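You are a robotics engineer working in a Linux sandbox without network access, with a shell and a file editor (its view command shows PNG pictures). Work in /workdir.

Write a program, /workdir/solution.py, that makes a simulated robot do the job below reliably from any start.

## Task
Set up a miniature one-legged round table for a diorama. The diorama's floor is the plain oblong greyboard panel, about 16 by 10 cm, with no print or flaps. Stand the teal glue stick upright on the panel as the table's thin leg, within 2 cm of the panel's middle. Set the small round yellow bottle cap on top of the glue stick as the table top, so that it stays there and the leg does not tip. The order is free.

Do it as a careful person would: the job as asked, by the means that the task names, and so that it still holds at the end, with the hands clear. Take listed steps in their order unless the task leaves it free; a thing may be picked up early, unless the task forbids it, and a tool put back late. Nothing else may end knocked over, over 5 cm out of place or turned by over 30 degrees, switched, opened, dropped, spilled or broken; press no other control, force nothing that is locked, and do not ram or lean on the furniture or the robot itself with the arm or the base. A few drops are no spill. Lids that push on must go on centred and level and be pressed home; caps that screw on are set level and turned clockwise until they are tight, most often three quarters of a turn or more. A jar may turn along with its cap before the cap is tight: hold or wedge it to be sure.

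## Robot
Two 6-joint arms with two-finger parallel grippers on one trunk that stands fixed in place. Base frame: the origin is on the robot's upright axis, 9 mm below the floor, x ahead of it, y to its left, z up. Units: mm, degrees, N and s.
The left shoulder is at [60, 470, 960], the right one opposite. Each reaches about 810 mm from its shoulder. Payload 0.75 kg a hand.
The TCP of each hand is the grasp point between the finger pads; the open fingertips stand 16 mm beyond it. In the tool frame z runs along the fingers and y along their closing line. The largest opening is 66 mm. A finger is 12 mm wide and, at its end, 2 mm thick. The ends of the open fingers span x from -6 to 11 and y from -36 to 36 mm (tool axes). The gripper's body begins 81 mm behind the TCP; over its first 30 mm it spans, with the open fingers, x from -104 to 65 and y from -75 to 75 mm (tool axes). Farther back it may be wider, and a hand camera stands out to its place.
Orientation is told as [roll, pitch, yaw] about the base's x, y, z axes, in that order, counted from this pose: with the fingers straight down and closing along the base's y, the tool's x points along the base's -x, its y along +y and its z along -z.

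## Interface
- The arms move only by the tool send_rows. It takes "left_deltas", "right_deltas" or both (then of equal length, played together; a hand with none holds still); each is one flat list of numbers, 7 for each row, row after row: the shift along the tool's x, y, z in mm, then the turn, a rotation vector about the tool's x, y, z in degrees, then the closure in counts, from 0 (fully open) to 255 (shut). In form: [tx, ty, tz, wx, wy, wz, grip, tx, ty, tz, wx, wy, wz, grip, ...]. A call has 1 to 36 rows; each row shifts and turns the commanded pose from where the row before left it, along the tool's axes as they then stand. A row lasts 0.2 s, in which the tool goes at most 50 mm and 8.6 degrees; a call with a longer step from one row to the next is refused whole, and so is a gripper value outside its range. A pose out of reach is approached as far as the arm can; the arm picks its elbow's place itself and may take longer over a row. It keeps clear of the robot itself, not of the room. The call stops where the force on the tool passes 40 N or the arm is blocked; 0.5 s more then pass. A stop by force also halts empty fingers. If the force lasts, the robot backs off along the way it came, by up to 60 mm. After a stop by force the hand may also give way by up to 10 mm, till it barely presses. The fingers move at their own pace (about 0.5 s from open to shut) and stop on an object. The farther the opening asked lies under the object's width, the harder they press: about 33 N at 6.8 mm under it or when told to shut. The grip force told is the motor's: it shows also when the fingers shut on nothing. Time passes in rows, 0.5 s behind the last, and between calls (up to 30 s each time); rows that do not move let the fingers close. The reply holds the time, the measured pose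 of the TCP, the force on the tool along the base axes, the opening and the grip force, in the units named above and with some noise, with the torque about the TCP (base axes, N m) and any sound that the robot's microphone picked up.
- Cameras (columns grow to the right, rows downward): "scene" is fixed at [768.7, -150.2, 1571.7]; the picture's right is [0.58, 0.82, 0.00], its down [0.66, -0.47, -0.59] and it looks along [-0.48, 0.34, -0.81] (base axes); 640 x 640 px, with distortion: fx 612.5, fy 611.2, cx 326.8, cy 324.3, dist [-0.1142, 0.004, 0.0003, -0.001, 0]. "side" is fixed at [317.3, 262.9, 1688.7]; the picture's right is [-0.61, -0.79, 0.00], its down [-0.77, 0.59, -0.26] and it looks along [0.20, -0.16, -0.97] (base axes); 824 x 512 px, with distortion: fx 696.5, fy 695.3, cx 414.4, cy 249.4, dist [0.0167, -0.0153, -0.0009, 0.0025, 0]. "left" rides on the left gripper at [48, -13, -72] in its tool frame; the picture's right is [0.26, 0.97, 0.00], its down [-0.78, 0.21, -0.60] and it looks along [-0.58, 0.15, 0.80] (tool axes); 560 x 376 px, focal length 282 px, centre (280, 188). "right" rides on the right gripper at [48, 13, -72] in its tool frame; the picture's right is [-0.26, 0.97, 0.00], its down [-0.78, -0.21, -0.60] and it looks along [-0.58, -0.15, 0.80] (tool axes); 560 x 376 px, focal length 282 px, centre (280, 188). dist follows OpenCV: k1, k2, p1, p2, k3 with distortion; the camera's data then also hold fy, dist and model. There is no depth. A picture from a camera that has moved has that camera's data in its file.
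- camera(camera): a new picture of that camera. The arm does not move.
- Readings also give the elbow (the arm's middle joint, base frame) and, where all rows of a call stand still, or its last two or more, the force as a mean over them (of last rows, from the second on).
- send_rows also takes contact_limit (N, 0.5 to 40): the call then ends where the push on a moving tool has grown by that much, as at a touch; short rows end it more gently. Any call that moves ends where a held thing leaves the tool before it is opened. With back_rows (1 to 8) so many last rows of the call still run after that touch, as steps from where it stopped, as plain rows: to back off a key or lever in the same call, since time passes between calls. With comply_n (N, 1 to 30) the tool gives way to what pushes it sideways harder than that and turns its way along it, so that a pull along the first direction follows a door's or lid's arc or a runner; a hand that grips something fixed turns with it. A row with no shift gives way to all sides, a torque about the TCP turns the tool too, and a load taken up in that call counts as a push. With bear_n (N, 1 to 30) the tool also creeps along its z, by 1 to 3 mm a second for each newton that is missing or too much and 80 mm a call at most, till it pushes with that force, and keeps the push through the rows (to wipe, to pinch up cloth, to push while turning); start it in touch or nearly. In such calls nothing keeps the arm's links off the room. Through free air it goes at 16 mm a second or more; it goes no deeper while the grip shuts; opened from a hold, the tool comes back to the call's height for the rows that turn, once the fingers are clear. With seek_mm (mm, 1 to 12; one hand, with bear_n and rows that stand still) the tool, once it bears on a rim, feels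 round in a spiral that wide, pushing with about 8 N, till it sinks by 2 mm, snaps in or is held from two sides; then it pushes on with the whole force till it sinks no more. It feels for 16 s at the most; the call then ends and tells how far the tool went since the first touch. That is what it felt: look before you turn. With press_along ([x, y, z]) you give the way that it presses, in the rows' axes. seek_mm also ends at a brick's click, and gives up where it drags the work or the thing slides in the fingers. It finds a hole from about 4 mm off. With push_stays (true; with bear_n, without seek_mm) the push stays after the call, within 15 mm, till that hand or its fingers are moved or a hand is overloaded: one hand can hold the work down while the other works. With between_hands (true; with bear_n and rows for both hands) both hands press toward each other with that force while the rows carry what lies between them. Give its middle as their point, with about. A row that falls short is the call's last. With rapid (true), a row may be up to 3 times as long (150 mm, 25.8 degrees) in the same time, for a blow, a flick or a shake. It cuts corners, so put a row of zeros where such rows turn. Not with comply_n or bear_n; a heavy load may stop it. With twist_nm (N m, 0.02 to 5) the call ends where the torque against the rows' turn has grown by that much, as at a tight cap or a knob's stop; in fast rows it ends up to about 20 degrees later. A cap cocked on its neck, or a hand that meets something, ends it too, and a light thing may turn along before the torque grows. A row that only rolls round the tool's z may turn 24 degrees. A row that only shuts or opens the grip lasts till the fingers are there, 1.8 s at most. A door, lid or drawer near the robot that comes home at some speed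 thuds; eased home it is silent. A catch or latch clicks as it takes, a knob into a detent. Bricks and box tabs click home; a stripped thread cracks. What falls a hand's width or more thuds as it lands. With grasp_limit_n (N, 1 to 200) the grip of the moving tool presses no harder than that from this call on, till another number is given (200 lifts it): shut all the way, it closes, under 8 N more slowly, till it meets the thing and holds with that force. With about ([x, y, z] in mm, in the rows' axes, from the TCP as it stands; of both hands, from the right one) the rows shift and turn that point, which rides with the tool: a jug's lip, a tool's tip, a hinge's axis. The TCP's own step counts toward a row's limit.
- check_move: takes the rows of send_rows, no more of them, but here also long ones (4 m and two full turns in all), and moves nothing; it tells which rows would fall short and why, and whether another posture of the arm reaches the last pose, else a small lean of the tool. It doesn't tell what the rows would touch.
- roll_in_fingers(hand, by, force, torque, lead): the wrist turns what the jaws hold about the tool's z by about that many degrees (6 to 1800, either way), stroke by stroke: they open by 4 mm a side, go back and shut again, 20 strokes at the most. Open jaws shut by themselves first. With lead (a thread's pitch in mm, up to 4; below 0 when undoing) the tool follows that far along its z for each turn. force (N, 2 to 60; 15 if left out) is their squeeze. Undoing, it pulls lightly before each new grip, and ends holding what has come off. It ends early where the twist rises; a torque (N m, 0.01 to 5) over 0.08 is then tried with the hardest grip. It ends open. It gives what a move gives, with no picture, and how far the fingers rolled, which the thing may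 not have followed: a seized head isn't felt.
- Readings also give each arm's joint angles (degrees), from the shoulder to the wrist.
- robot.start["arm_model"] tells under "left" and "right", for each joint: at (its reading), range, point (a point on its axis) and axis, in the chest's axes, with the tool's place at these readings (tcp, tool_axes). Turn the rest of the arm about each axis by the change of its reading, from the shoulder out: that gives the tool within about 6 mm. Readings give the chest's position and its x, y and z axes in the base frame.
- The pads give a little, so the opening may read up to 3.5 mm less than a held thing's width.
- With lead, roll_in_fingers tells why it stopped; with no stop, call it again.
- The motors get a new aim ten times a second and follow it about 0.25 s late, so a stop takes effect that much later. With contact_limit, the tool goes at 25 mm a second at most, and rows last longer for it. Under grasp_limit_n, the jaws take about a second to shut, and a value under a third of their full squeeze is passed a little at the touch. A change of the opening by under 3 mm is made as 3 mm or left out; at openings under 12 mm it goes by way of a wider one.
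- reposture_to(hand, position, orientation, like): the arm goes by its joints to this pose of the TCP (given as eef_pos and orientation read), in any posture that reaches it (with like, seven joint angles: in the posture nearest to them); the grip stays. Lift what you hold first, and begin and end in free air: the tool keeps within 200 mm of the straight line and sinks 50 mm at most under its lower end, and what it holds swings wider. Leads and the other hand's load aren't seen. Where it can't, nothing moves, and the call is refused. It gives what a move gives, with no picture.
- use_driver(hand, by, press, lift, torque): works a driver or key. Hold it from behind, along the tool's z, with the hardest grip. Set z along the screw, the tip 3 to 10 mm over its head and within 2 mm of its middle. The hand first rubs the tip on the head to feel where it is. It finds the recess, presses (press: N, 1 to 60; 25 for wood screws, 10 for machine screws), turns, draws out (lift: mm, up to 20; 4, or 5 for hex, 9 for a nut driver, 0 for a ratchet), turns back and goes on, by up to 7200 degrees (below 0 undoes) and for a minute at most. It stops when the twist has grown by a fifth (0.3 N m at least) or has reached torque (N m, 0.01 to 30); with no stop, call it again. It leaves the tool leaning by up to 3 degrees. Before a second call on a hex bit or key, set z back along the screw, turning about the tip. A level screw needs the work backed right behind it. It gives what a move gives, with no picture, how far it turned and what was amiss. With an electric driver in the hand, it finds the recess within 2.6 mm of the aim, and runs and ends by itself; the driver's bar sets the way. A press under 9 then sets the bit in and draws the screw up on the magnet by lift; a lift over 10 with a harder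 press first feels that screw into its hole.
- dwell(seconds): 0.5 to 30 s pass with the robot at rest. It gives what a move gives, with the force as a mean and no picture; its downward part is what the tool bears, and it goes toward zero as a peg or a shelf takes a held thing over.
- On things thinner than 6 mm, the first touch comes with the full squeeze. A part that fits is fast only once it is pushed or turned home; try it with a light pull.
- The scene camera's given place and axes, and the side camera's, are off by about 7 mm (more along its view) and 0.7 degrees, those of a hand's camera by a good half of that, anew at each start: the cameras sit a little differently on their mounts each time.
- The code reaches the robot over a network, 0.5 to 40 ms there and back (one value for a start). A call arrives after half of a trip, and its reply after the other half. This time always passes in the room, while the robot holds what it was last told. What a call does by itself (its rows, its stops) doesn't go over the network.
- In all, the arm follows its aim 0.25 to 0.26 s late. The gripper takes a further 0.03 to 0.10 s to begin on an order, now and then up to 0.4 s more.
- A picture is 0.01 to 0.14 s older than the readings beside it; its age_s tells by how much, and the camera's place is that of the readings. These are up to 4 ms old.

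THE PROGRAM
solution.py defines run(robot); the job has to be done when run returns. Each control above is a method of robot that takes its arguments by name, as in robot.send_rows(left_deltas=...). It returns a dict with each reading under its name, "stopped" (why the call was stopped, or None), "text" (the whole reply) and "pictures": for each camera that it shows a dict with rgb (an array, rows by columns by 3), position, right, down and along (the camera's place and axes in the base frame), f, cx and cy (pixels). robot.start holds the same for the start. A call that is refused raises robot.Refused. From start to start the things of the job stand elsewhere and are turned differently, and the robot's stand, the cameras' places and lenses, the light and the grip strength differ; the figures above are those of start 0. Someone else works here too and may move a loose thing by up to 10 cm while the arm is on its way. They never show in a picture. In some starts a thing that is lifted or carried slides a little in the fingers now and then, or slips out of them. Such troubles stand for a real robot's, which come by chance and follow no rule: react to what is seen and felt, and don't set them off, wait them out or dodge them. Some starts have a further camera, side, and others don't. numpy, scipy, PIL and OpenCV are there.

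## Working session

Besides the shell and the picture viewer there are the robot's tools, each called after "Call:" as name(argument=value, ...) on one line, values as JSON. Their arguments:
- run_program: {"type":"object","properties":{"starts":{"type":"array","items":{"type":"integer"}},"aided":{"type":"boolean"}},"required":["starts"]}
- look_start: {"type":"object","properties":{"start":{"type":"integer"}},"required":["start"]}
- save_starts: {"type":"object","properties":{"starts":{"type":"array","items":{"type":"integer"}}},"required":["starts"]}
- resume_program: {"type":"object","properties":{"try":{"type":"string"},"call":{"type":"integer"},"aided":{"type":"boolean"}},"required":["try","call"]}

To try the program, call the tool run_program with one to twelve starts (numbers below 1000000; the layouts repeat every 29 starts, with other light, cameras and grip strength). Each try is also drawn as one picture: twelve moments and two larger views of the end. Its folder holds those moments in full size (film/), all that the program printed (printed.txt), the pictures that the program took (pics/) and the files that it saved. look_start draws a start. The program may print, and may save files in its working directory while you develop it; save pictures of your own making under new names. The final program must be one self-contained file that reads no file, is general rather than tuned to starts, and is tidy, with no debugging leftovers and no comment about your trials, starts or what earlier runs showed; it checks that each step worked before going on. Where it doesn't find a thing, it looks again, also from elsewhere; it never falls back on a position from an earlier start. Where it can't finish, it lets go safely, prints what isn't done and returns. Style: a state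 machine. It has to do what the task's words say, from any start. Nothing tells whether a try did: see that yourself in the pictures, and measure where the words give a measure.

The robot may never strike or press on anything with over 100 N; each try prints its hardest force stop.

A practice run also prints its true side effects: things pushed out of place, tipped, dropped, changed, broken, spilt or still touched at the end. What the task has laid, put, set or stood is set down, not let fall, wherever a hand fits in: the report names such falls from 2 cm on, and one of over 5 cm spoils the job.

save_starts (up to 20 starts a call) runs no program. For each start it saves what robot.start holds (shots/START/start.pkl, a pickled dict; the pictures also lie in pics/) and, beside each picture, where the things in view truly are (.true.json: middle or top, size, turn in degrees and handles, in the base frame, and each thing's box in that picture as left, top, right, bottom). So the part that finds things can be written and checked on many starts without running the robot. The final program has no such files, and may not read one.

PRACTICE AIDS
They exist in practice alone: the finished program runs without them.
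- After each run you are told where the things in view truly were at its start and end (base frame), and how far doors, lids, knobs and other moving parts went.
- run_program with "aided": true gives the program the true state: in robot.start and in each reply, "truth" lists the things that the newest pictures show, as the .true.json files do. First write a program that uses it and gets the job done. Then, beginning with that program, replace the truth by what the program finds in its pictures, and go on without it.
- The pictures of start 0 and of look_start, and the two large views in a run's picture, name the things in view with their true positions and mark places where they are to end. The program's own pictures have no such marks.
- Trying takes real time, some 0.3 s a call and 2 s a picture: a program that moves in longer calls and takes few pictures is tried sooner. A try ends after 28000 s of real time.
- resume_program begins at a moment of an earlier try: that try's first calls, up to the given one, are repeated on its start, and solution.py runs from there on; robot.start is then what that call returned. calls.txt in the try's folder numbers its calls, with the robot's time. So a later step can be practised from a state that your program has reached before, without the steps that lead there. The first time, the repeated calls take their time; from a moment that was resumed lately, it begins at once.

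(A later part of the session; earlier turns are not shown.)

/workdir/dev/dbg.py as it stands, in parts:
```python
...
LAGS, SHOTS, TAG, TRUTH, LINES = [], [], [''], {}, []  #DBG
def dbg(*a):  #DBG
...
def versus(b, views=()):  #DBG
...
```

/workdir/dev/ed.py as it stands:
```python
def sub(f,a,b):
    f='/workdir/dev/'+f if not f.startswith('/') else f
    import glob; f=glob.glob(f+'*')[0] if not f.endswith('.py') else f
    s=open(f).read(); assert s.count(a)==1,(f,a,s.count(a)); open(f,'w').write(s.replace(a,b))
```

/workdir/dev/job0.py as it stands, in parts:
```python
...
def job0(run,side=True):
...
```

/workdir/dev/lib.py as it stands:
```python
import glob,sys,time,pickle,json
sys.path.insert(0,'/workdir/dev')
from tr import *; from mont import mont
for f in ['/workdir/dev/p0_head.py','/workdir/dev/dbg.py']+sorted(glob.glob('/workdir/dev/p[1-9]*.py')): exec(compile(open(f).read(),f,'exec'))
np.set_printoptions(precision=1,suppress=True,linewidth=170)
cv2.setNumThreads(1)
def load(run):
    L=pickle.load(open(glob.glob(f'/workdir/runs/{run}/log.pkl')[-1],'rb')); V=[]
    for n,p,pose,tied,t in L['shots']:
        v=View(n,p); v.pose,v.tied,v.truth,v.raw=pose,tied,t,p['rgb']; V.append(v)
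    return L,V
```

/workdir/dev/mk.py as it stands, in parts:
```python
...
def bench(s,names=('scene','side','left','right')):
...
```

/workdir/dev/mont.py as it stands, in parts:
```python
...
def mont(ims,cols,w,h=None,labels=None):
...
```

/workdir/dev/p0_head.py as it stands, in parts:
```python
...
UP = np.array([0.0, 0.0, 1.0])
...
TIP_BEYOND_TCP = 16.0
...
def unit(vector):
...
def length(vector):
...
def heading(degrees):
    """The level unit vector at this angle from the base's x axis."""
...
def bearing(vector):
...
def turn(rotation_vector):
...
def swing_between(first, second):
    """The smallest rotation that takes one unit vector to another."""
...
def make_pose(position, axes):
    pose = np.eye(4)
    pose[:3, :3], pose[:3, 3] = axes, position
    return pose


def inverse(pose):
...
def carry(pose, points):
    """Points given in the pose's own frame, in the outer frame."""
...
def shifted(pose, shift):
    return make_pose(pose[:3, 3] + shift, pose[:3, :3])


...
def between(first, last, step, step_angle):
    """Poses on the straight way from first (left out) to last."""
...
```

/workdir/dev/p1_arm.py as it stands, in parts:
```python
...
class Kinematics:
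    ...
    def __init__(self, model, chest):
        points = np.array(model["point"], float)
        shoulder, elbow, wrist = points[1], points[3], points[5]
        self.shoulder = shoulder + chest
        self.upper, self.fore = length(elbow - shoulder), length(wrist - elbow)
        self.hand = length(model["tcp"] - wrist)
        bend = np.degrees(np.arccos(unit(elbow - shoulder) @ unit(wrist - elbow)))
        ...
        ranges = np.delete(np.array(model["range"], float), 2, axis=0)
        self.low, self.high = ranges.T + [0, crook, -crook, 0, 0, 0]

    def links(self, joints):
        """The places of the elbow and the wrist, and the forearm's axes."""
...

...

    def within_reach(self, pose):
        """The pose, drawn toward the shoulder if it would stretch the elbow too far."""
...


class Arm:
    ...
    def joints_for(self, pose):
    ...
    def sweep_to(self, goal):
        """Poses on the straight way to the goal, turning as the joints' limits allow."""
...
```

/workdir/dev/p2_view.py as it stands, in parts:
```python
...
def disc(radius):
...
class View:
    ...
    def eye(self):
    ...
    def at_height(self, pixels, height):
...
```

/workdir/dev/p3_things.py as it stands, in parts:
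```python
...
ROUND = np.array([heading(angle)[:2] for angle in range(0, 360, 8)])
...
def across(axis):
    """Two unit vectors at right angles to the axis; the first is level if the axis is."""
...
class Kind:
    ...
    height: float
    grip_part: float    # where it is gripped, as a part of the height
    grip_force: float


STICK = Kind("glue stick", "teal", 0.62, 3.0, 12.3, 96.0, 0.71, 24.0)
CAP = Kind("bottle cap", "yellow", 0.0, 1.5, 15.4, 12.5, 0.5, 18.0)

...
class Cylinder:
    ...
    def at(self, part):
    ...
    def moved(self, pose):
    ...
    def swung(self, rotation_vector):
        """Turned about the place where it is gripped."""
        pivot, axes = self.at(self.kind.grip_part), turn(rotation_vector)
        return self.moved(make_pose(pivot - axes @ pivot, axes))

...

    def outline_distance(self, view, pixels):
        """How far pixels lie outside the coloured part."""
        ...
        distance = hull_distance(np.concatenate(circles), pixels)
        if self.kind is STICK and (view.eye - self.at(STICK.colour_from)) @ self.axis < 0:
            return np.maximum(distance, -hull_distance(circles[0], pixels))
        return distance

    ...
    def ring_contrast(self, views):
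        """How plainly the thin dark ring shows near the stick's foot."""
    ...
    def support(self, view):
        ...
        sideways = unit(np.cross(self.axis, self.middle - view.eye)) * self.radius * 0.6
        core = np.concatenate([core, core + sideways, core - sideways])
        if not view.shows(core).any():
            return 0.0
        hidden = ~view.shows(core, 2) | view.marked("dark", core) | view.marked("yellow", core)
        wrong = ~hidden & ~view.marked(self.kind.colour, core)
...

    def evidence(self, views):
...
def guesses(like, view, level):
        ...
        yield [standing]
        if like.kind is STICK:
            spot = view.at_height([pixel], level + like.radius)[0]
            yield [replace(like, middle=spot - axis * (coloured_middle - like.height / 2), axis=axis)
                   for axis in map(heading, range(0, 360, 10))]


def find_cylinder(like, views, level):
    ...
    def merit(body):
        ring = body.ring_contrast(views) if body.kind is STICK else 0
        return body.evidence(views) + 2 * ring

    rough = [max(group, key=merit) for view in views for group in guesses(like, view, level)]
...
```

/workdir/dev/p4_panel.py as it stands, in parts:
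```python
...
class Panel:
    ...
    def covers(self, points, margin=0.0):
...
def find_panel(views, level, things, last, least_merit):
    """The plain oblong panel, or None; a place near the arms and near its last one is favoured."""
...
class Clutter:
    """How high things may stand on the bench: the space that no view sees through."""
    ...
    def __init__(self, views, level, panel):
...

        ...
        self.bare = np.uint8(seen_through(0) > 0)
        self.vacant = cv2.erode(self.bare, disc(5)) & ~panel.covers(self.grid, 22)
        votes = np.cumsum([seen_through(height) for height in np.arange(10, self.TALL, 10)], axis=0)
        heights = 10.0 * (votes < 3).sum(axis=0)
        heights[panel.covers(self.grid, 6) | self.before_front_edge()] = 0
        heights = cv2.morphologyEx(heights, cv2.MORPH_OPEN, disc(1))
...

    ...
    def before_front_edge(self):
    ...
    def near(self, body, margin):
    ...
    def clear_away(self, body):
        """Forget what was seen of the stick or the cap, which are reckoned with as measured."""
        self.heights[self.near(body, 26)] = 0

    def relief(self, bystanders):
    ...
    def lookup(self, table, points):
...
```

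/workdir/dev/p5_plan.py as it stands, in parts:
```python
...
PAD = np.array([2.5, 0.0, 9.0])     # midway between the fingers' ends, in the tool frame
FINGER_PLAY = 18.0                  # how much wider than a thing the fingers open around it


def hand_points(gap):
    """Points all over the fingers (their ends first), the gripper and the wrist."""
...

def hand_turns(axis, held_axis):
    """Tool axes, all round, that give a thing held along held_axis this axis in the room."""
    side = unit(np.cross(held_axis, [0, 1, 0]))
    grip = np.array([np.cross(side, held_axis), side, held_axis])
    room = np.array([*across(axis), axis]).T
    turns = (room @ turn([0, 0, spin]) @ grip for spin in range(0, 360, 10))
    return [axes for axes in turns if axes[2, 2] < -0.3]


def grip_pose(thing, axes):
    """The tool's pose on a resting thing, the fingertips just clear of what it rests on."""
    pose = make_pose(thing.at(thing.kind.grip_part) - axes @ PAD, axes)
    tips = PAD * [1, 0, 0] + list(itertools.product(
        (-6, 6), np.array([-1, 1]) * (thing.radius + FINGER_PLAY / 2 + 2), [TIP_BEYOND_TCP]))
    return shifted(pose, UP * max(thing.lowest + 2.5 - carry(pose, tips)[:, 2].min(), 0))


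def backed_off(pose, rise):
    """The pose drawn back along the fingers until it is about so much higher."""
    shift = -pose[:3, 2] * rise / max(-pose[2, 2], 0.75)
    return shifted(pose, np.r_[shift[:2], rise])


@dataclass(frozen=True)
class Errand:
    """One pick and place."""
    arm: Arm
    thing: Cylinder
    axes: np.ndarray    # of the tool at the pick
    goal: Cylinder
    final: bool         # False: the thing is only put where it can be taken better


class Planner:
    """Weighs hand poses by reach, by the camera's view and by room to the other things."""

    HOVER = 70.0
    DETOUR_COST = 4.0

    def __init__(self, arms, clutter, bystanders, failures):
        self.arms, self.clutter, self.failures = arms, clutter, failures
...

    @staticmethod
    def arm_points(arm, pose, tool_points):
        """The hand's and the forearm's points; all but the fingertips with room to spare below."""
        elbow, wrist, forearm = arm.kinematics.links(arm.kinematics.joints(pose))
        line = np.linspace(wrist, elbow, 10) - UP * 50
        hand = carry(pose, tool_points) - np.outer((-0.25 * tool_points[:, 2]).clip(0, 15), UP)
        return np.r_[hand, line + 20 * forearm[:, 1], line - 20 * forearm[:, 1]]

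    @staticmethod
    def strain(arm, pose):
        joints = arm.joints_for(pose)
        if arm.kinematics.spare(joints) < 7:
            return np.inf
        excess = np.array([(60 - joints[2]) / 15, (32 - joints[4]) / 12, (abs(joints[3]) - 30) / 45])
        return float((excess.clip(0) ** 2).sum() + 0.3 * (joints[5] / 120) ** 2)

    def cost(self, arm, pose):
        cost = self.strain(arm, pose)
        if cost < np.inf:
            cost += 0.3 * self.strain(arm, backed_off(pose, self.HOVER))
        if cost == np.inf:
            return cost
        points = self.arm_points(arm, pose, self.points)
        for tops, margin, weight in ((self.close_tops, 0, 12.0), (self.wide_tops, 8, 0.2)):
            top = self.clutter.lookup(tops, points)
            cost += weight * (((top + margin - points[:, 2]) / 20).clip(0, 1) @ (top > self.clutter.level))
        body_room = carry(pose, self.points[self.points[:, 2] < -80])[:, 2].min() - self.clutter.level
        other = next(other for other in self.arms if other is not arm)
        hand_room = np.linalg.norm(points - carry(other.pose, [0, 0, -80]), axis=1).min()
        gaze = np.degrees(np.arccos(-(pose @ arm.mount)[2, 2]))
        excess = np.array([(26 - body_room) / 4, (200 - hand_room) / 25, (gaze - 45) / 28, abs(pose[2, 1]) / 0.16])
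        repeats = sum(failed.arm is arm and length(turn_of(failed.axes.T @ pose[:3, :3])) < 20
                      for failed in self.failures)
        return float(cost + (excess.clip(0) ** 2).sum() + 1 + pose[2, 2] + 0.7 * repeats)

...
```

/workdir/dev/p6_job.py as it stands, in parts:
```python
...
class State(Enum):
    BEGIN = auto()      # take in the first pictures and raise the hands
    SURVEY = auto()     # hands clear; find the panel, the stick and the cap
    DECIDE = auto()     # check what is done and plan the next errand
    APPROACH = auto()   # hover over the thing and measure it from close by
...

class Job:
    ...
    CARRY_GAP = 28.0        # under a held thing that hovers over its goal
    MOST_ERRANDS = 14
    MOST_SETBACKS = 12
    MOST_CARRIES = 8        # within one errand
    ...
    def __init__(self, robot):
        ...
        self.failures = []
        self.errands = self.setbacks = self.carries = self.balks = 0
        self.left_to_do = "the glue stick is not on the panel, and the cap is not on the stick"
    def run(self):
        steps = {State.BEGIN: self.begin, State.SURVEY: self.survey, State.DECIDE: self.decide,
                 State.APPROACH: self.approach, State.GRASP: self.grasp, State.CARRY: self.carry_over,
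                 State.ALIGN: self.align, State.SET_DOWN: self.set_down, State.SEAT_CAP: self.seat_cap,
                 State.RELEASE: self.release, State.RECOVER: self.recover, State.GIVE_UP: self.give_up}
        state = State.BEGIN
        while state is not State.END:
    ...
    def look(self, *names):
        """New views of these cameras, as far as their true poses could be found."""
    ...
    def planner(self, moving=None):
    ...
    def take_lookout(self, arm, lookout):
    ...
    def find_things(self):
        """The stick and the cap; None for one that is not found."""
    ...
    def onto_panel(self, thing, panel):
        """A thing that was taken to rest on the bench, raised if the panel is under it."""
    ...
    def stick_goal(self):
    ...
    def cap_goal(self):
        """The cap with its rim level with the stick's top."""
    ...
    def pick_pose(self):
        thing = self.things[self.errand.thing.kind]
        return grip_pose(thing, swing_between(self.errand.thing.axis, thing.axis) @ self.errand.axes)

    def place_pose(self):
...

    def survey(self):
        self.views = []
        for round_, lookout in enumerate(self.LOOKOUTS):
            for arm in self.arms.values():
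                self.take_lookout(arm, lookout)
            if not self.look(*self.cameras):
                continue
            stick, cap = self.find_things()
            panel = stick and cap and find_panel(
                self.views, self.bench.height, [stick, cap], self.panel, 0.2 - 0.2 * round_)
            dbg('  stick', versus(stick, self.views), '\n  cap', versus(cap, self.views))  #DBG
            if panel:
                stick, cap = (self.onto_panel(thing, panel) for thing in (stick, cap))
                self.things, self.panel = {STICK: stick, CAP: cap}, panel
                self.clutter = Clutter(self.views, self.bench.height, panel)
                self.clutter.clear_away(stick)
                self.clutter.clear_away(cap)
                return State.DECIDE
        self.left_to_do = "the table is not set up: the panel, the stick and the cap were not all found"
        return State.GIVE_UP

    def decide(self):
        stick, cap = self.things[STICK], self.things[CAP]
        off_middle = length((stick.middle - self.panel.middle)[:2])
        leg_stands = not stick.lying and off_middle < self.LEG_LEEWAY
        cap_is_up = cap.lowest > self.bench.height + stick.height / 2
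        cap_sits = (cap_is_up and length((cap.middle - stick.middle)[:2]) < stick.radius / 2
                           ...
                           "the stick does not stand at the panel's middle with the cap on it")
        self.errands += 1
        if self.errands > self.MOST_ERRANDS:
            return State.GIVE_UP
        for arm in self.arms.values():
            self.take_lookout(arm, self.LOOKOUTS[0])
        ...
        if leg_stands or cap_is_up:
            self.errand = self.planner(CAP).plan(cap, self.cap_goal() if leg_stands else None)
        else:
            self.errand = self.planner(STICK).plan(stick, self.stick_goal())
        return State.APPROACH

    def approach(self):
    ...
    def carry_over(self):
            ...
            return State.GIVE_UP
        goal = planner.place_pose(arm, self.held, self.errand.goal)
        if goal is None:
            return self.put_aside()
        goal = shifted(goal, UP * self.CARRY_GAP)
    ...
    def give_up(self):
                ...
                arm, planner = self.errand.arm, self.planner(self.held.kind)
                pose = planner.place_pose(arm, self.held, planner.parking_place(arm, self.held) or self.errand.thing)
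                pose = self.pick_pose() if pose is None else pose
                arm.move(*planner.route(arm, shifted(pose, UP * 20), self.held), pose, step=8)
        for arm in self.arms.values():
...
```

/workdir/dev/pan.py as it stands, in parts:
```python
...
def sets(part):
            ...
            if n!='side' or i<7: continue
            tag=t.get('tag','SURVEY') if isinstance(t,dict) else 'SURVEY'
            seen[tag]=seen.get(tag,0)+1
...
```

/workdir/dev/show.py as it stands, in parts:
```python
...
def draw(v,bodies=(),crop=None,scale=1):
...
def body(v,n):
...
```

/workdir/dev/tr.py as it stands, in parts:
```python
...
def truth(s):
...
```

View /workdir/v/a.png

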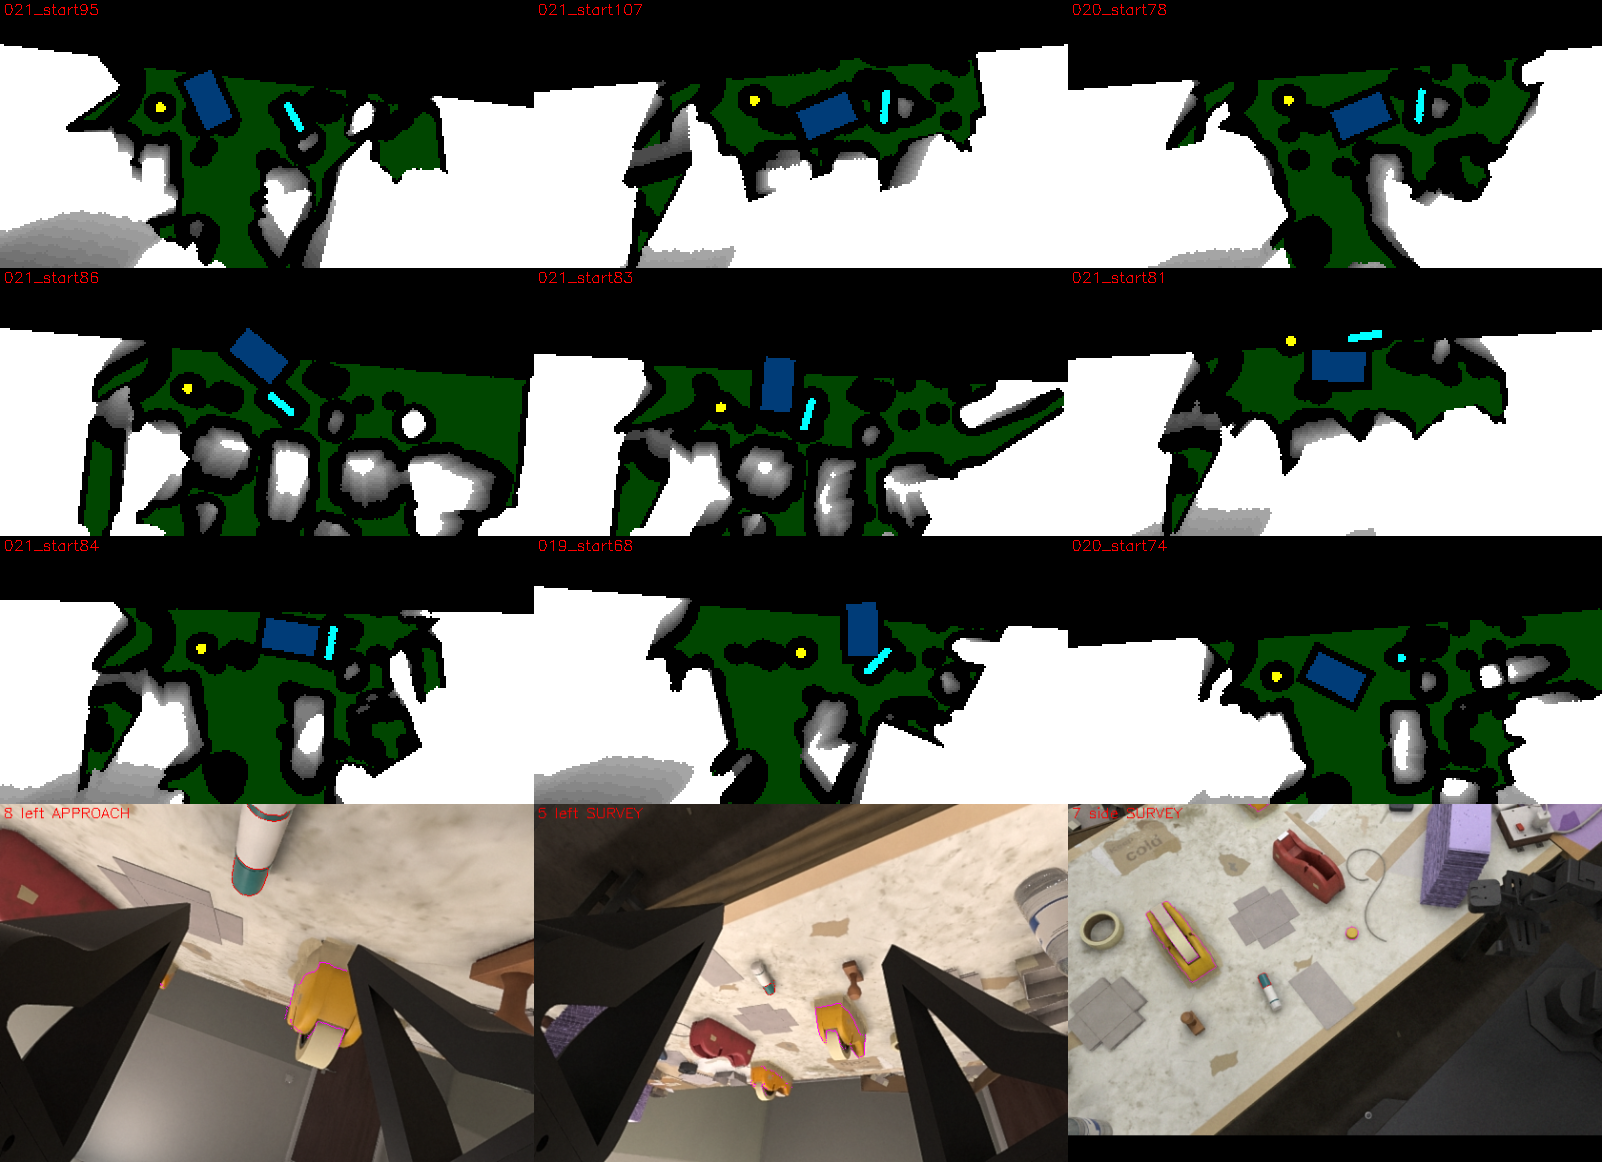

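```bash
cd /workdir/dev && export OMP_NUM_THREADS=1 && python - <<'E'
from ed import sub
sub('p0','''    pose = np.eye(4)
    pose[:3, :3], pose[:3, 3] = axes, position
    return pose
''','''    pose = np.zeros(np.shape(axes)[:-2] + (4, 4))
    pose[..., :3, :3], pose[..., :3, 3], pose[..., 3, 3] = axes, position, 1
    return pose
''')
sub('p0',"    return make_pose(pose[:3, 3] + shift, pose[:3, :3])","    return make_pose(pose[..., :3, 3] + shift, pose[..., :3, :3])")
s=open('p1_arm.py').read()
a=s.index('    def links'); b=s.index('    def within_reach')
s=s[:a]+'''    @staticmethod
    def link_axes(waist, pitch):
        return Rotation.from_euler("ZY", np.stack([waist, pitch], axis=-1), degrees=True).as_matrix()

    def links(self, joints):
        """The places of the elbow and the wrist, and the forearm's axes."""
        waist, lift, bend = joints.T[:3]
        forearm = self.link_axes(waist, lift + bend)
        elbow = self.shoulder + self.upper * self.link_axes(waist, lift)[..., 2]
        return elbow, elbow + self.fore * forearm[..., 2], forearm

    def pose(self, joints):
        _, wrist, forearm = self.links(joints)
        axes = forearm @ Rotation.from_euler("ZYZ", joints[3:], degrees=True).as_matrix()
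        return make_pose(wrist + self.hand * axes[:, 2], axes)

    def joints(self, pose):
        """The elbow-up joints for a pose or poses; the elbow comes out straight if it is too far."""
        x, y, z = (pose[..., :3, 3] - self.hand * pose[..., :3, 2] - self.shoulder).T
        cosine = (x * x + y * y + z * z - self.upper ** 2 - self.fore ** 2) / (2 * self.upper * self.fore)
        bend = np.arccos(np.clip(cosine, -1, 1))
        lift = np.arctan2(np.hypot(x, y), z) - np.arctan2(
            self.fore * np.sin(bend), self.upper + self.fore * np.cos(bend))
        waist = np.arctan2(y, x)
        forearm = self.link_axes(*np.degrees([waist, lift + bend]))
        tool_x, tool_y, tool_z = (forearm.swapaxes(-1, -2) @ pose[..., :3, :3]).T
        return np.degrees([waist, lift, bend, np.arctan2(tool_z[1], tool_z[0]),
                           np.arccos(np.clip(tool_z[2], -1, 1)), np.arctan2(tool_y[2], -tool_x[2])]).T

    def spare(self, joints):
        """Degrees left to the nearest joint limit."""
        return np.minimum(joints - self.low, self.high - joints).min(axis=-1)

'''+s[b:]
open('p1_arm.py','w').write(s)
sub('p1','''        self.low, self.high = ranges.T + [0, crook, -crook, 0, 0, 0]
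''','''        self.low, self.high = ranges.T + [0, crook, -crook, 0, 0, 0]
        self.low[[2, 4]] = 15.0, 8.0    # the elbow and the wrist are never quite straight
''')
sub('p3','''        core = np.concatenate([core, core + sideways, core - sideways])
''','''        core = np.concatenate([core, core + sideways, core - sideways])
        if self.seen_from_foot(view):
            core = core + np.cross(self.axis, sideways) * 1.3
''')
sub('p3','''        if self.kind is STICK and (view.eye - self.at(STICK.colour_from)) @ self.axis < 0:
''','''        if self.seen_from_foot(view):
''')
sub('p3','''    def outline_distance(self''','''    def seen_from_foot(self, view):
        """Whether the stick's white barrel hides some of its teal end."""
        return self.kind is STICK and (view.eye - self.at(STICK.colour_from)) @ self.axis < 0

    def outline_distance(self''')
s=open('p5_plan.py').read()
a=s.index('def hand_turns')
s=s[:a]+'''def hand_turns(axis, held_axis):
    """Tool axes, all round, that give a thing held along held_axis this axis in the room."""
    side = unit(np.cross(held_axis, [0, 1, 0]))
    grip = np.stack([np.cross(side, held_axis), side, held_axis], axis=-2)
    return np.array([*across(axis), axis]).T @ SPINS @ grip[..., None, :, :]


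def grip_pose(thing, axes):
    """The tool's pose on a resting thing, the fingertips just clear of what it rests on."""
    position = thing.at(thing.kind.grip_part) - axes @ PAD
    tips = (position[..., 2] + axes[..., 2, :] @ [PAD[0], 0, TIP_BEYOND_TCP]
            - np.abs(axes[..., 2, :2]) @ [6, thing.radius + FINGER_PLAY / 2 + 2])
    position[..., 2] += np.maximum(thing.lowest + 2.5 - tips, 0)
    return make_pose(position, axes)


def backed_off(pose, rise):
    """The pose drawn back along the fingers until it is about so much higher."""
    shift = -pose[..., :3, 2] * rise / np.maximum(-pose[..., 2:3, 2], 0.75)
    shift[..., 2] = rise
    return shifted(pose, shift)


def excess(*amounts):
    return (np.maximum(amounts, 0) ** 2).sum(axis=0)


@dataclass(frozen=True)
class Errand:
    """One pick and place."""
    arm: Arm
    thing: Cylinder
    axes: np.ndarray    # of the tool at the pick
    goal: Cylinder
    final: bool         # False: the thing is only put where it can be taken better
    cost: float


class Planner:
    """Weighs hand poses by reach, by the camera's view and by room to the other things."""

    HOVER = 70.0
    DETOUR_COST = 4.0
    SLANTS = np.array([turn([0, slant, 0]) @ -UP for slant in np.arange(-150, 151, 7.5)])

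    def __init__(self, arms, clutter, bystanders, failures):
        self.arms, self.clutter, self.failures = arms, clutter, failures
        relief = clutter.relief(bystanders)
        self.close_tops, self.wide_tops = (cv2.dilate(relief, disc(radius)) for radius in (2, 7))
        self.points = hand_points(48.0)

    @staticmethod
    def arm_points(arm, poses, tool_points):
        """The hand's and the forearm's points; all but the fingertips with room to spare below."""
        elbow, wrist, forearm = arm.kinematics.links(arm.kinematics.joints(poses))
        line, side = np.linspace(wrist, elbow, 10, axis=1) - UP * 50, 20 * forearm[:, None, :, 1]
        hand = tool_points @ poses[:, :3, :3].swapaxes(1, 2) + poses[:, None, :3, 3]
        hand[..., 2] -= (-0.25 * tool_points[:, 2]).clip(0, 15)
        return np.concatenate([hand, line + side, line - side], axis=1)

    @staticmethod
    def strain(arm, poses):
        joints = arm.joints_for(poses)
        _, _, bend, roll, pitch, spin = joints.T
        strain = excess((60 - bend) / 15, (32 - pitch) / 12, (abs(roll) - 30) / 45, abs(spin) / 220)
        return np.where(arm.kinematics.spare(joints) < 7, np.inf, strain)

    def costs(self, arm, poses):
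        costs = self.strain(arm, poses) + 0.3 * self.strain(arm, backed_off(poses, self.HOVER))
        costs[poses[:, 2, 2] > -0.3] = np.inf
        able = costs < np.inf
        if able.any():
            costs[able] += self.hindrance(arm, poses[able])
        return costs

    def hindrance(self, arm, poses):
        points = self.arm_points(arm, poses, self.points)
        body_room = points[:, np.flatnonzero(self.points[:, 2] < -80), 2].min(axis=1) - self.clutter.level
        other = next(other for other in self.arms if other is not arm)
        hand_room = np.linalg.norm(points - carry(other.pose, [0, 0, -80]), axis=2).min(axis=1)
        gaze = np.degrees(np.arccos(-(poses @ arm.mount)[:, 2, 2].clip(-1, 1)))
        costs = 1 + poses[:, 2, 2] + excess((11 - body_room) / 4, (200 - hand_room) / 25,
                                            (gaze - 45) / 28, abs(poses[:, 2, 1]) / 0.16)
        for tops, margin, weight in ((self.close_tops, 0, 12.0), (self.wide_tops, 8, 0.2)):
            top = self.clutter.lookup(tops, points)
            depth = ((top + margin - points[..., 2]) / 20).clip(0, 1) * (top > self.clutter.level)
            costs += weight * depth.sum(axis=1)
        for failed in self.failures:
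            alike = (failed.axes * poses[:, :3, :3]).sum(axis=(1, 2)) > 2.85
            costs += 1.5 * alike * (failed.arm is arm)
        return costs

    def grips(self, thing):
        """For each arm and each slant of the thing in the fingers: the least cost and its axes."""
        axes = hand_turns(thing.axis, self.SLANTS)
        level = (np.abs(axes[..., 2, 1]) < 0.2) & (axes[..., 2, 2] < 0)
        costs = np.full((len(self.arms), *level.shape), np.inf)
        costs[:, level] = [self.costs(arm, grip_pose(thing, axes[level])) for arm in self.arms]
        best_axes = axes[np.arange(len(axes)), costs.argmin(axis=2)]
        return costs.min(axis=2).ravel(), best_axes.reshape(-1, 3, 3)

    def resting_places(self, thing):
        """Ways to put the thing down on bare bench in front of the robot."""
        free = self.clutter.vacant() & (self.wide_tops == self.clutter.level)
        axes = [heading(angle) for angle in range(0, 360, 30)] if thing.kind is STICK and thing.lying else []
        for x, y, axis in itertools.product(range(380, 600, 40), range(-320, 321, 40), [UP] + axes):
            place = replace(thing, middle=np.array([x, y, 0.0]), axis=axis)
            if self.clutter.lookup(free, place.at([0.1, 0.5, 0.9])).all():
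                yield replace(place, middle=place.middle + UP * (self.clutter.level - place.lowest))

    def plan(self, thing, goal):
        """The errand that takes a thing to its goal or toward it; with no goal, out of the way."""
        here, axes = self.grips(thing)
        there = self.grips(goal)[0] if goal else here + np.inf
        targets, costs = [goal], (here + there)[None]
        stops = list(self.resting_places(thing)) if costs.min() > self.DETOUR_COST + 1 else []
        if stops:
            table = np.array([self.grips(stop)[0] + length(stop.middle - thing.middle) / 1000 for stop in stops])
            rest = (table + there).min(axis=1, keepdims=True) if goal else 0.0
            by_second_stop = (table + rest).min(axis=0) + 2 * self.DETOUR_COST
            rest = np.minimum(rest, (table + by_second_stop).min(axis=1, keepdims=True))
            targets, costs = targets + stops, np.r_[costs, here + table + self.DETOUR_COST + rest]
        target, grip = np.unravel_index(costs.argmin(), costs.shape)
        arm = self.arms[grip // len(self.SLANTS)]
        dbg('  direct', costs[0].min(), len(stops))  #DBG
        dbg('  plan', thing.kind.name, costs.min(), arm.side, grip % len(self.SLANTS) * 7.5 - 150, here[grip], 'to', targets[target] and (targets[target].middle.round().tolist(), round(bearing(targets[target].axis))), target == 0)  #DBG
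        return Errand(arm, thing, axes[grip], targets[target], target == 0, costs.min())

    def place_pose(self, arm, held, goal):
        """The cost of the best tool pose that brings a held thing to its goal, and that pose."""
        axes = hand_turns(goal.axis, held.axis)
        poses = make_pose(goal.middle - axes @ held.middle, axes)
        costs = self.costs(arm, poses) + np.abs(arm.joints_for(poses) - arm.joints)[:, 5] / 300
        return costs.min(), poses[costs.argmin()]

    def parking_place(self, arm, held):
        """The handiest place on the bench for a held thing, or None."""
        thing = held.moved(arm.pose)
        options = [(self.place_pose(arm, held, place)[0] + length(place.middle - thing.middle) / 100, place)
                   for place in self.resting_places(thing)]
        return min([(np.inf, None), *options], key=itemgetter(0))[1]

    def route(self, arm, goal, held=None):
        """Poses from the hand to the goal, raised over whatever stands in between."""
        points = hand_points(arm.gap)
        if held:
            rim = held.radius * ROUND[::9] @ across(held.axis)
            points = np.r_[points, held.foot + rim, held.middle + rim, held.top + rim]
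        way = np.array(arm.sweep_to(goal))
        places = self.arm_points(arm, way, points)
        lifts = (self.clutter.lookup(self.wide_tops, places) + 25 - places[..., 2]).max(axis=1).clip(0)
        lifts = np.minimum(np.maximum.accumulate(lifts), np.maximum.accumulate(lifts[::-1])[::-1])
        dbg('   route lift', lifts.max(), lifts[0], lifts[-1])  #DBG
        return [arm.kinematics.within_reach(pose) for pose in shifted(way, np.outer(lifts, UP))] + [goal]


'''
s=s.replace("around it\n","around it\nSPINS = np.array([turn([0, 0, spin]) for spin in range(0, 360, 10)])\n",1)
open('p5_plan.py','w').write(s)
sub('p4',"        self.vacant = cv2.erode(self.bare, disc(5)) & ~panel.covers(self.grid, 22)\n","        self.off_panel = ~panel.covers(self.grid, 22)\n")
sub('p4','''        self.heights[self.near(body, 26)] = 0
''','''        near = self.near(body, 26)
        self.heights[near] = 0
        self.bare[near & ~self.off_bench] = 1

    def vacant(self):
        return cv2.erode(self.bare, disc(5)) & self.off_panel
''')
sub('p4','''        votes = np.cumsum''','''        self.off_bench = self.before_front_edge()
        votes = np.cumsum''')
sub('p4',"| self.before_front_edge()] = 0","| self.off_bench] = 0")
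E
cat > plan.py <<'E'
from job0 import *
def tell(J):
    t=time.time(); o=[]
    for K,goal in ((STICK,J.stick_goal),(CAP,J.cap_goal)):
        for i in range(4):
            p=J.planner(K); e=p.plan(J.things[K],goal()); g=grip_pose(e.thing,e.axes); a=e.arm
            if e.cost==np.inf: o.append('IMPOSSIBLE'); break
            c,g2=p.place_pose(a,e.thing.moved(inverse(g)),e.goal)
            o.append(lib.LINES[-1].split(' to ')[0].split(None,3)[3]+f"+{c:.1f} q{a.joints_for(g)[2:].astype(int)}{a.joints_for(g2)[2:].astype(int)}"+('' if e.final else f' RELAY({lib.LINES[-2][9:]}) {e.goal.middle[:2]} {bearing(e.goal.axis):.0f}'))
            J.things[K]=e.goal
            if e.final: break
    return ' '.join((' | '.join(o)+' %.1fs'%(time.time()-t)).split())
if __name__=='__main__':
  for r in sys.argv[1:]:
    J=job0(r); st=J.things[STICK]; print(r[9:],'L%d'%bearing(st.axis) if st.lying else 'S',tell(J),flush=True)
E
(python plan.py 021_start95 021_start107 020_start78 021_start86 021_start83 021_start81 021_start84 019_start68 & python plan.py 008_start62 008_start63 008_start65 008_start67 020_start74 020_start76 019_start71 008_start61 >/tmp/o; wait; cat /tmp/o)
```

```text
95 L29 8.7 left -120.0 1.8+1.0 q[55 33 55 81][ 69 -32 43 -113] RELAY(inf 221) [420. 40.] -90 | 2.2 right -52.5 1.5+0.9 q[ 63 41 40 -72][ 66 -49 84 -57] | 0.5 right 15.0 0.1+0.4 q[ 98 -13 37 43][ 80 4 54 -16] 0.8s
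107 L-5 57.3 left -75.0 50.4+0.3 q[ 51 2 87 154][ 58 7 54 -29] RELAY(88.8 106) [420. 0.] 150 | 2.2 left -60.0 0.8+1.6 q[ 74 25 32 -47][58 66 68 69] | 5.2 right 7.5 0.0+0.1 q[72 0 53 0][63 1 57 -7] RELAY(5.9 36) [380. -40.] 0 | 0.9 left 22.5 0.3+0.7 q[59 -1 43 3][56 -4 55 10] 1.0s
78 L-5 94.8 left -67.5 87.7+0.9 q[ 47 -6 92 162][ 75 26 54 -87] RELAY(106.7 148) [500. 200.] -150 | 2.4 left -60.0 1.0+1.6 q[ 77 36 53 -96][58 66 68 69] | 5.2 right 7.5 0.0+0.1 q[72 0 53 0][63 1 57 -7] RELAY(5.9 39) [380. -40.] 0 | 0.9 left 22.5 0.3+0.7 q[59 -1 43 3][56 -4 55 10] 1.2s
86 L50 18.2 right 135.0 8.4+3.0 q[30 -9 30 -1][ 74 -42 78 130] RELAY(inf 193) [ 420. -200.] -60 | 2.8 right -52.5 1.8+1.2 q[ 82 40 66 -122][ 65 -59 64 -72] | 0.8 right 15.0 0.1+0.8 q[ 78 -13 47 49][54 2 64 -9] 0.7s
83 L-15 18.0 left 127.5 6.8+3.7 q[ 28 13 40 -37][ 51 -42 62 111] RELAY(inf 132) [500. 80.] -120 | 3.5 right -52.5 2.4+1.3 q[ 44 12 32 -18][ 55 -57 66 -76] | 0.9 right 22.5 0.3+0.7 q[75 -3 34 7][ 56 4 54 -10] 0.5s
81 L-80 2.6 right -52.5 1.4+1.3 q[ 60 40 42 -72][ 59 -59 56 -83] | 1.2 right -30.0 0.2+1.4 q[ 69 -26 77 -50][ 55 -16 51 -147] 0.1s
84 L169 2.8 left -60.0 1.4+1.5 q[100 41 23 -67][63 65 71 65] | 3.8 right 37.5 1.7+2.3 q[ 67 -40 69 115][ 47 6 42 -10] 0.1s
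68 L135 2.9 left -60.0 1.9+1.1 q[ 95 -33 19 51][70 54 87 50] | 1.6 left -30.0 1.1+0.7 q[ 49 22 43 134][71 30 76 69] 0.1s
62 L-26 7.2 left 90.0 0.0+0.6 q[ 65 0 64 -13][ 68 0 62 103] RELAY(inf 208) [420. 120.] -150 | 2.9 left -52.5 1.7+1.4 q[ 74 42 63 -113][56 60 53 84] | 6.8 right -22.5 0.2+0.6 q[ 62 -24 66 -78][ 59 -24 58 -100] RELAY(15.1 45) [420. -40.] 0 | 1.8 left 30.0 0.7+1.2 q[60 5 33 -9][52 -1 47 2] 1.4s
63 L-30 9.3 left 105.0 0.1+2.2 q[ 68 5 48 -18][ 50 -14 58 82] RELAY(inf 184) [460. 40.] -120 | 3.1 right -60.0 0.7+2.6 q[ 58 8 35 -15][ 52 -70 28 -94] | 6.5 right 45.0 2.5+4.1 q[ 73 38 81 -133][39 -5 36 7] 1.2s
65 L170 2.8 left -60.0 1.4+1.5 q[ 91 27 22 -43][62 65 70 66] | 4.1 right 37.5 1.5+2.8 q[ 53 -15 28 22][43 -3 43 5] 0.1s
67 L92 4.2 left -60.0 2.8+1.4 q[ 88 -40 46 98][62 64 73 65] | 2.7 right -30.0 0.4+2.6 q[ 59 33 52 101][ 44 -10 53 -158] 0.1s
74 S 2.1 left -45.0 0.6+1.9 q[67 49 68 70][ 49 23 28 147] | 5.5 right 45.0 2.5+3.1 q[ 58 -52 58 102][46 -4 31 6] 0.4s
76 S 3.0 right -45.0 2.2+1.2 q[ 43 20 29 151][ 63 -48 33 -109] | 2.0 right -30.0 0.5+2.1 q[ 68 33 41 110][ 50 -6 47 -167] 0.1s
71 S 0.3 left 15.0 0.2+0.2 q[56 1 57 -6][56 0 57 2] | 8.6 left 45.0 6.0+2.8 q[ 36 36 35 -52][ 79 -52 36 78] 0.4s
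61 S 3.0 left -52.5 1.7+1.4 q[50 58 42 97][56 60 41 94] | 0.9 right -22.5 0.2+0.9 q[ 64 -24 65 -76][ 62 -22 65 -107] 0.1s
```

```bash
cd /workdir/dev && export OMP_NUM_THREADS=1 && python - <<'E'
from ed import sub
sub('p3',"    grip_part: float    # where it is gripped, as a part of the height\n","    grip_parts: tuple   # where it is gripped, as parts of the height; upright only at the first\n")
sub('p3',"96.0, 0.71, 24.0)","96.0, (0.71, 0.5, 0.28), 24.0)")
sub('p3',"12.5, 0.5, 18.0)","12.5, (0.5,), 18.0)")
sub('p3',"self.at(self.kind.grip_part), turn","self.at(self.kind.grip_parts[0]), turn")
sub('p3','''        if like.kind is STICK:
            spot = view.at_height([pixel], level + like.radius)[0]
            yield [replace(like, middle=spot - axis * (coloured_middle - like.height / 2), axis=axis)
                   for axis in map(heading, range(0, 360, 10))]
''','''        spot = view.at_height([pixel], level + like.radius)[0]
        angles = range(0, 360, 10) if like.kind is STICK else range(90, 270, 30)
        yield [replace(like, middle=spot - axis * (coloured_middle - like.height / 2), axis=axis)
               for axis in map(heading, angles)]
''')
sub('p3','''        ring = body.ring_contrast(views) if body.kind is STICK else 0
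        return body.evidence(views) + 2 * ring
''','''        if body.kind is CAP:
            return body.evidence(views) - 0.15 * len(views) * body.lying
        return body.evidence(views) + 2 * body.ring_contrast(views)
''')
sub('p5',"def grip_pose(thing, axes):","def grip_pose(thing, part, axes):")
sub('p5',"thing.at(thing.kind.grip_part) - axes","thing.at(part) - axes")
sub('p5',"    axes: np.ndarray    # of the tool at the pick\n","    part: float         # of the thing's height, where it is gripped\n    axes: np.ndarray    # of the tool at the pick\n")
sub('p5','''        """For each arm and each slant of the thing in the fingers: the least cost and its axes."""''','''        """For each arm, place on the thing and slant in the fingers: the least cost and its axes."""''')
sub('p5','''        costs = np.full((len(self.arms), *level.shape), np.inf)
        costs[:, level] = [self.costs(arm, grip_pose(thing, axes[level])) for arm in self.arms]
        best_axes = axes[np.arange(len(axes)), costs.argmin(axis=2)]
        return costs.min(axis=2).ravel(), best_axes.reshape(-1, 3, 3)
''','''        parts = thing.kind.grip_parts
        costs = np.full((len(parts), len(self.arms), *level.shape), np.inf)
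        for table, part in zip(costs, parts if thing.lying else parts[:1]):
            table[:, level] = [self.costs(arm, grip_pose(thing, part, axes[level])) for arm in self.arms]
        best_axes = axes[np.arange(len(axes)), costs.argmin(axis=-1)]
        return costs.min(axis=-1).ravel(), best_axes.reshape(-1, 3, 3)
''')
sub('p5',"        arm = self.arms[grip // len(self.SLANTS)]\n","        part, arm, _ = list(itertools.product(thing.kind.grip_parts, self.arms, self.SLANTS))[grip]\n")
sub('p5',"grip % len(self.SLANTS) * 7.5 - 150,","'%g@%g' % (grip % len(self.SLANTS) * 7.5 - 150, part),")
sub('p5',"Errand(arm, thing, axes[grip]","Errand(arm, thing, part, axes[grip]")
sub('p6','''        return grip_pose(thing, swing_between(self.errand.thing.axis, thing.axis) @ self.errand.axes)
''','''        axes = swing_between(self.errand.thing.axis, thing.axis) @ self.errand.axes
        return grip_pose(thing, self.errand.part, axes)
''')
sub('p6','''    SURVEY = auto()     # hands clear; find the panel, the stick and the cap
''','''    SURVEY = auto()     # put the older pictures by and start looking afresh
    LOOK = auto()       # from the next lookout, find the panel, the stick and the cap
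''')
sub('p6','''        steps = {State.BEGIN: self.begin, State.SURVEY: self.survey, State.DECIDE: self.decide,
                 State.APPROACH: self.approach, State.GRASP: self.grasp, State.CARRY: self.carry_over,
                 State.ALIGN: self.align, State.SET_DOWN: self.set_down, State.SEAT_CAP: self.seat_cap,
                 State.RELEASE: self.release, State.RECOVER: self.recover, State.GIVE_UP: self.give_up}
''','''        steps = {State.BEGIN: self.begin, State.SURVEY: self.survey, State.LOOK: self.look_round,
                 State.DECIDE: self.decide, State.APPROACH: self.approach, State.GRASP: self.grasp,
                 State.CARRY: self.carry_over, State.ALIGN: self.align, State.SET_DOWN: self.set_down,
                 State.SEAT_CAP: self.seat_cap, State.RELEASE: self.release,
                 State.RECOVER: self.recover, State.GIVE_UP: self.give_up}
''')
s=open('p6_job.py').read()
a=s.index('    def survey'); b=s.index('    def decide')
s=s[:a]+'''    def survey(self):
        self.views, self.looks = [], 0
        return State.LOOK

    def look_round(self):
        if self.looks == len(self.LOOKOUTS):
            self.left_to_do = "the table is not set up: the panel, the stick and the cap were not all found"
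            return State.GIVE_UP
        for arm in self.arms.values():
            self.take_lookout(arm, self.LOOKOUTS[self.looks])
        self.looks += 1
        stick, cap = self.find_things() if self.look(*self.cameras) else (None, None)
        panel = stick and cap and find_panel(
            self.views, self.bench.height, [stick, cap], self.panel, 0.4 - 0.2 * self.looks)
        dbg('  stick', versus(stick, self.views), '\\n  cap', versus(cap, self.views))  #DBG
        if not panel:
            return State.LOOK
        stick, cap = (self.onto_panel(thing, panel) for thing in (stick, cap))
        self.things, self.panel = {STICK: stick, CAP: cap}, panel
        self.clutter = Clutter(self.views, self.bench.height, panel)
        self.clutter.clear_away(stick)
        self.clutter.clear_away(cap)
        return State.DECIDE

'''+s[b:]
open('p6_job.py','w').write(s)
sub('p6','''        self.errands += 1
        if self.errands > self.MOST_ERRANDS:
            return State.GIVE_UP
''','')
sub('p6','''            self.errand = self.planner(CAP).plan(cap, self.cap_goal() if leg_stands else None)
        else:
            self.errand = self.planner(STICK).plan(stick, self.stick_goal())
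        return State.APPROACH
''','''            errand = self.planner(CAP).plan(cap, self.cap_goal() if leg_stands and not cap.lying else None)
        else:
            errand = self.planner(STICK).plan(stick, self.stick_goal())
        if errand.cost > self.AWKWARD_COST and self.looks < len(self.LOOKOUTS):
            return State.LOOK       # more of the room around it may prove to be free
        self.errand, self.errands = errand, self.errands + 1
        return State.APPROACH if errand.cost < np.inf and self.errands <= self.MOST_ERRANDS else State.GIVE_UP
''')
sub('p6',"    MOST_ERRANDS = 14\n","    AWKWARD_COST = 12.0\n    MOST_ERRANDS = 14\n")
sub('p6',"        self.errands = self.setbacks =","        self.looks = self.errands = self.setbacks =")
sub('p6','''        goal = planner.place_pose(arm, self.held, self.errand.goal)
        if goal is None:
''','''        cost, goal = planner.place_pose(arm, self.held, self.errand.goal)
        if cost == np.inf:
''')
sub('p6','''                pose = planner.place_pose(arm, self.held, planner.parking_place(arm, self.held) or self.errand.thing)
                pose = self.pick_pose() if pose is None else pose
''','''                place = planner.parking_place(arm, self.held)
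                pose = planner.place_pose(arm, self.held, place)[1] if place else self.pick_pose()
''')
E
sed -i 's/grip_pose(e.thing,e.axes)/grip_pose(e.thing,e.part,e.axes)/' plan.py; sed -i "s/tag=t.get('tag','SURVEY') if isinstance(t,dict) else 'SURVEY'/tag=t.get('tag','SURVEY').replace('LOOK','SURVEY') if isinstance(t,dict) else 'SURVEY'/" pan.py
(python plan.py 021_start95 021_start107 020_start78 021_start86 & python plan.py  021_start83 008_start62 008_start63 >/tmp/o; wait; cat /tmp/o); cat det.py | head -20
```

```text
95 L29 8.2 left 105@0.28 1.6+0.2 q[ 54 14 56 -84][ 64 -12 54 51] RELAY(inf 221) [420. 40.] -90 | 2.2 right -52.5@0.71 1.5+0.9 q[ 63 41 40 -72][ 66 -49 84 -57] | 0.5 right 15@0.5 0.1+0.4 q[ 98 -13 37 43][ 80 4 54 -16] 1.5s
107 L-5 57.3 left -75@0.71 50.4+0.3 q[ 51 2 87 154][ 58 7 54 -29] RELAY(88.8 106) [420. 0.] 150 | 2.2 left -60@0.71 0.8+1.6 q[ 74 25 32 -47][58 66 68 69] | 5.2 right 7.5@0.5 0.0+0.1 q[72 0 53 0][63 1 57 -7] RELAY(5.9 36) [380. -40.] 0 | 0.9 left 22.5@0.5 0.3+0.7 q[59 -1 43 3][56 -4 55 10] 1.3s
78 L-5 68.2 left 135@0.28 58.0+2.9 q[ 118 108 24 -135][ 69 -59 36 89] RELAY(106.7 148) [420. -40.] -90 | 3.0 right -60@0.71 0.9+2.5 q[ 76 35 41 -73][ 48 -69 37 -91] | 5.2 right 7.5@0.5 0.0+0.1 q[72 0 53 0][63 1 57 -7] RELAY(5.9 39) [380. -40.] 0 | 0.9 left 22.5@0.5 0.3+0.7 q[59 -1 43 3][56 -4 55 10] 1.7s
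86 L50 11.8 right 127.5@0.28 2.8+2.0 q[ 41 6 34 -10][ 82 40 67 -122] RELAY(inf 193) [ 420. -200.] 120 | 2.7 right -52.5@0.71 1.7+1.2 q[ 72 -34 76 128][ 65 -59 64 -72] | 0.8 right 15@0.5 0.1+0.8 q[ 78 -13 47 49][54 2 64 -9] 1.2s
83 L-15 14.5 left -120@0.28 3.4+0.9 q[ 41 8 41 145][ 64 -34 50 -101] RELAY(inf 132) [500. 80.] -90 | 6.5 right -52.5@0.71 5.4+1.3 q[ 35 29 43 -64][ 55 -57 66 -76] | 0.9 right 22.5@0.5 0.3+0.7 q[75 -3 34 7][ 56 4 54 -10] 1.5s
62 L-26 7.2 left 90@0.71 0.0+0.6 q[ 65 0 64 -13][ 68 0 62 103] RELAY(inf 208) [420. 120.] -150 | 2.9 left -52.5@0.71 1.7+1.4 q[ 74 42 63 -113][56 60 53 84] | 6.8 right -22.5@0.5 0.2+0.6 q[ 62 -24 66 -78][ 59 -24 58 -100] RELAY(15.1 45) [420. -40.] 0 | 1.8 left 30@0.5 0.7+1.2 q[60 5 33 -9][52 -1 47 2] 2.2s
63 L-30 9.0 left 97.5@0.28 0.0+1.9 q[ 72 2 54 -16][52 -5 59 79] RELAY(inf 184) [460. 40.] -120 | 3.1 right -60@0.71 0.7+2.6 q[ 58 8 35 -15][ 52 -70 28 -94] | 6.5 right 45@0.5 2.5+4.1 q[ 73 38 81 -133][39 -5 36 7] 1.8s
from mk import *
for s in map(int,sys.argv[1:]):
    B=bench(s); T=truth(s); t=time.time(); o=''
    for K,n in ((CAP,'lid'),(STICK,'glue stick')):
        b=find_cylinder(Cylinder(K,UP,UP,K.radius,K.height),B.views,B.height)
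        if b is None: o+=' | NONE'; continue
        o+=f" | {b.middle-T[n]['centre']} d{2*b.radius-T[n]['size'][1]:.1f} h{b.height-T[n]['size'][2]:.1f} {np.array([b.support(v) for v in B.views])}"
        if b.lying!=(T[n]['tilt']>45): o+=' WRONG'
        elif b.lying: o+=' yaw %.0f'%((bearing(b.axis)-T[n]['yaw'])%360)
    print(s,o,'%.1fs'%(time.time()-t))
```

```bash
cd /workdir/dev && export OMP_NUM_THREADS=1 && python - <<'E'
from job0 import *
T=truth(20); print({k:(t['centre'],t['size'],t['yaw']) for k,t in T.items() if k in('glue stick',) or 'stamp' in k or 'bottle' in k})
J=job0('020_start78'); C=J.clutter
i,j=np.intp((np.array([430,270])-C.LOW)/6); print(C.heights[i:i+15,j:j+16].astype(int)//10)
L,V=load('021_start107')
cv2.imwrite('../v/a.png',mont([draw(V[5],crop=([467,280,830],110),scale=2),draw(V[8]),draw(V[10])],3,560,376))
E
ls ../runs/021_start107/film
```

```text
{'glue stick': ([467.0, 250.0, 815.0], [24.0, 23.0, 102.0], 85.0), 'lot stamp': ([469.0, 310.0, 841.0], [56.0, 29.0, 75.0], -175.0), 'water bottle': ([368.0, 589.0, 910.0], [64.0, 64.0, 213.0], -27.0)}
[[0 0 0 0 0 0 0 0 0 0 0 0 0 0 0 0]
 [0 0 0 0 0 0 0 0 0 0 0 0 0 0 0 0]
 [0 0 0 0 0 0 0 0 0 0 0 0 0 0 0 0]
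 [0 0 0 0 0 6 6 6 5 0 0 0 0 0 0 0]
 [0 0 0 0 0 8 7 7 7 6 5 0 0 0 0 0]
 [0 0 0 0 0 9 8 8 8 7 6 5 0 0 0 0]
 [0 0 0 0 9 9 9 9 9 8 7 6 5 0 0 0]
 [0 0 0 0 9 9 9 9 9 9 7 6 0 0 0 0]
 [0 0 0 0 8 8 9 9 9 8 7 5 0 0 0 0]
 [0 0 0 0 7 7 8 9 8 7 5 0 0 0 0 0]
 [0 0 0 0 6 7 7 8 7 5 0 0 0 0 0 0]
 [0 0 0 0 6 6 7 7 6 5 0 0 0 0 0 0]
 [0 0 0 0 0 6 6 6 5 0 0 0 0 0 0 0]
 [0 0 0 0 0 0 0 0 0 0 0 0 0 0 0 0]
 [0 0 0 0 0 0 0 0 0 0 0 0 0 0 0 0]]
00_0s.png
01_27s.png
02_50s.png
03_76s.png
04_101s.png
05_122s.png
06_142s.png
07_174s.png
08_202s.png
09_245s.png
10_279s.png
11_313s.png
```

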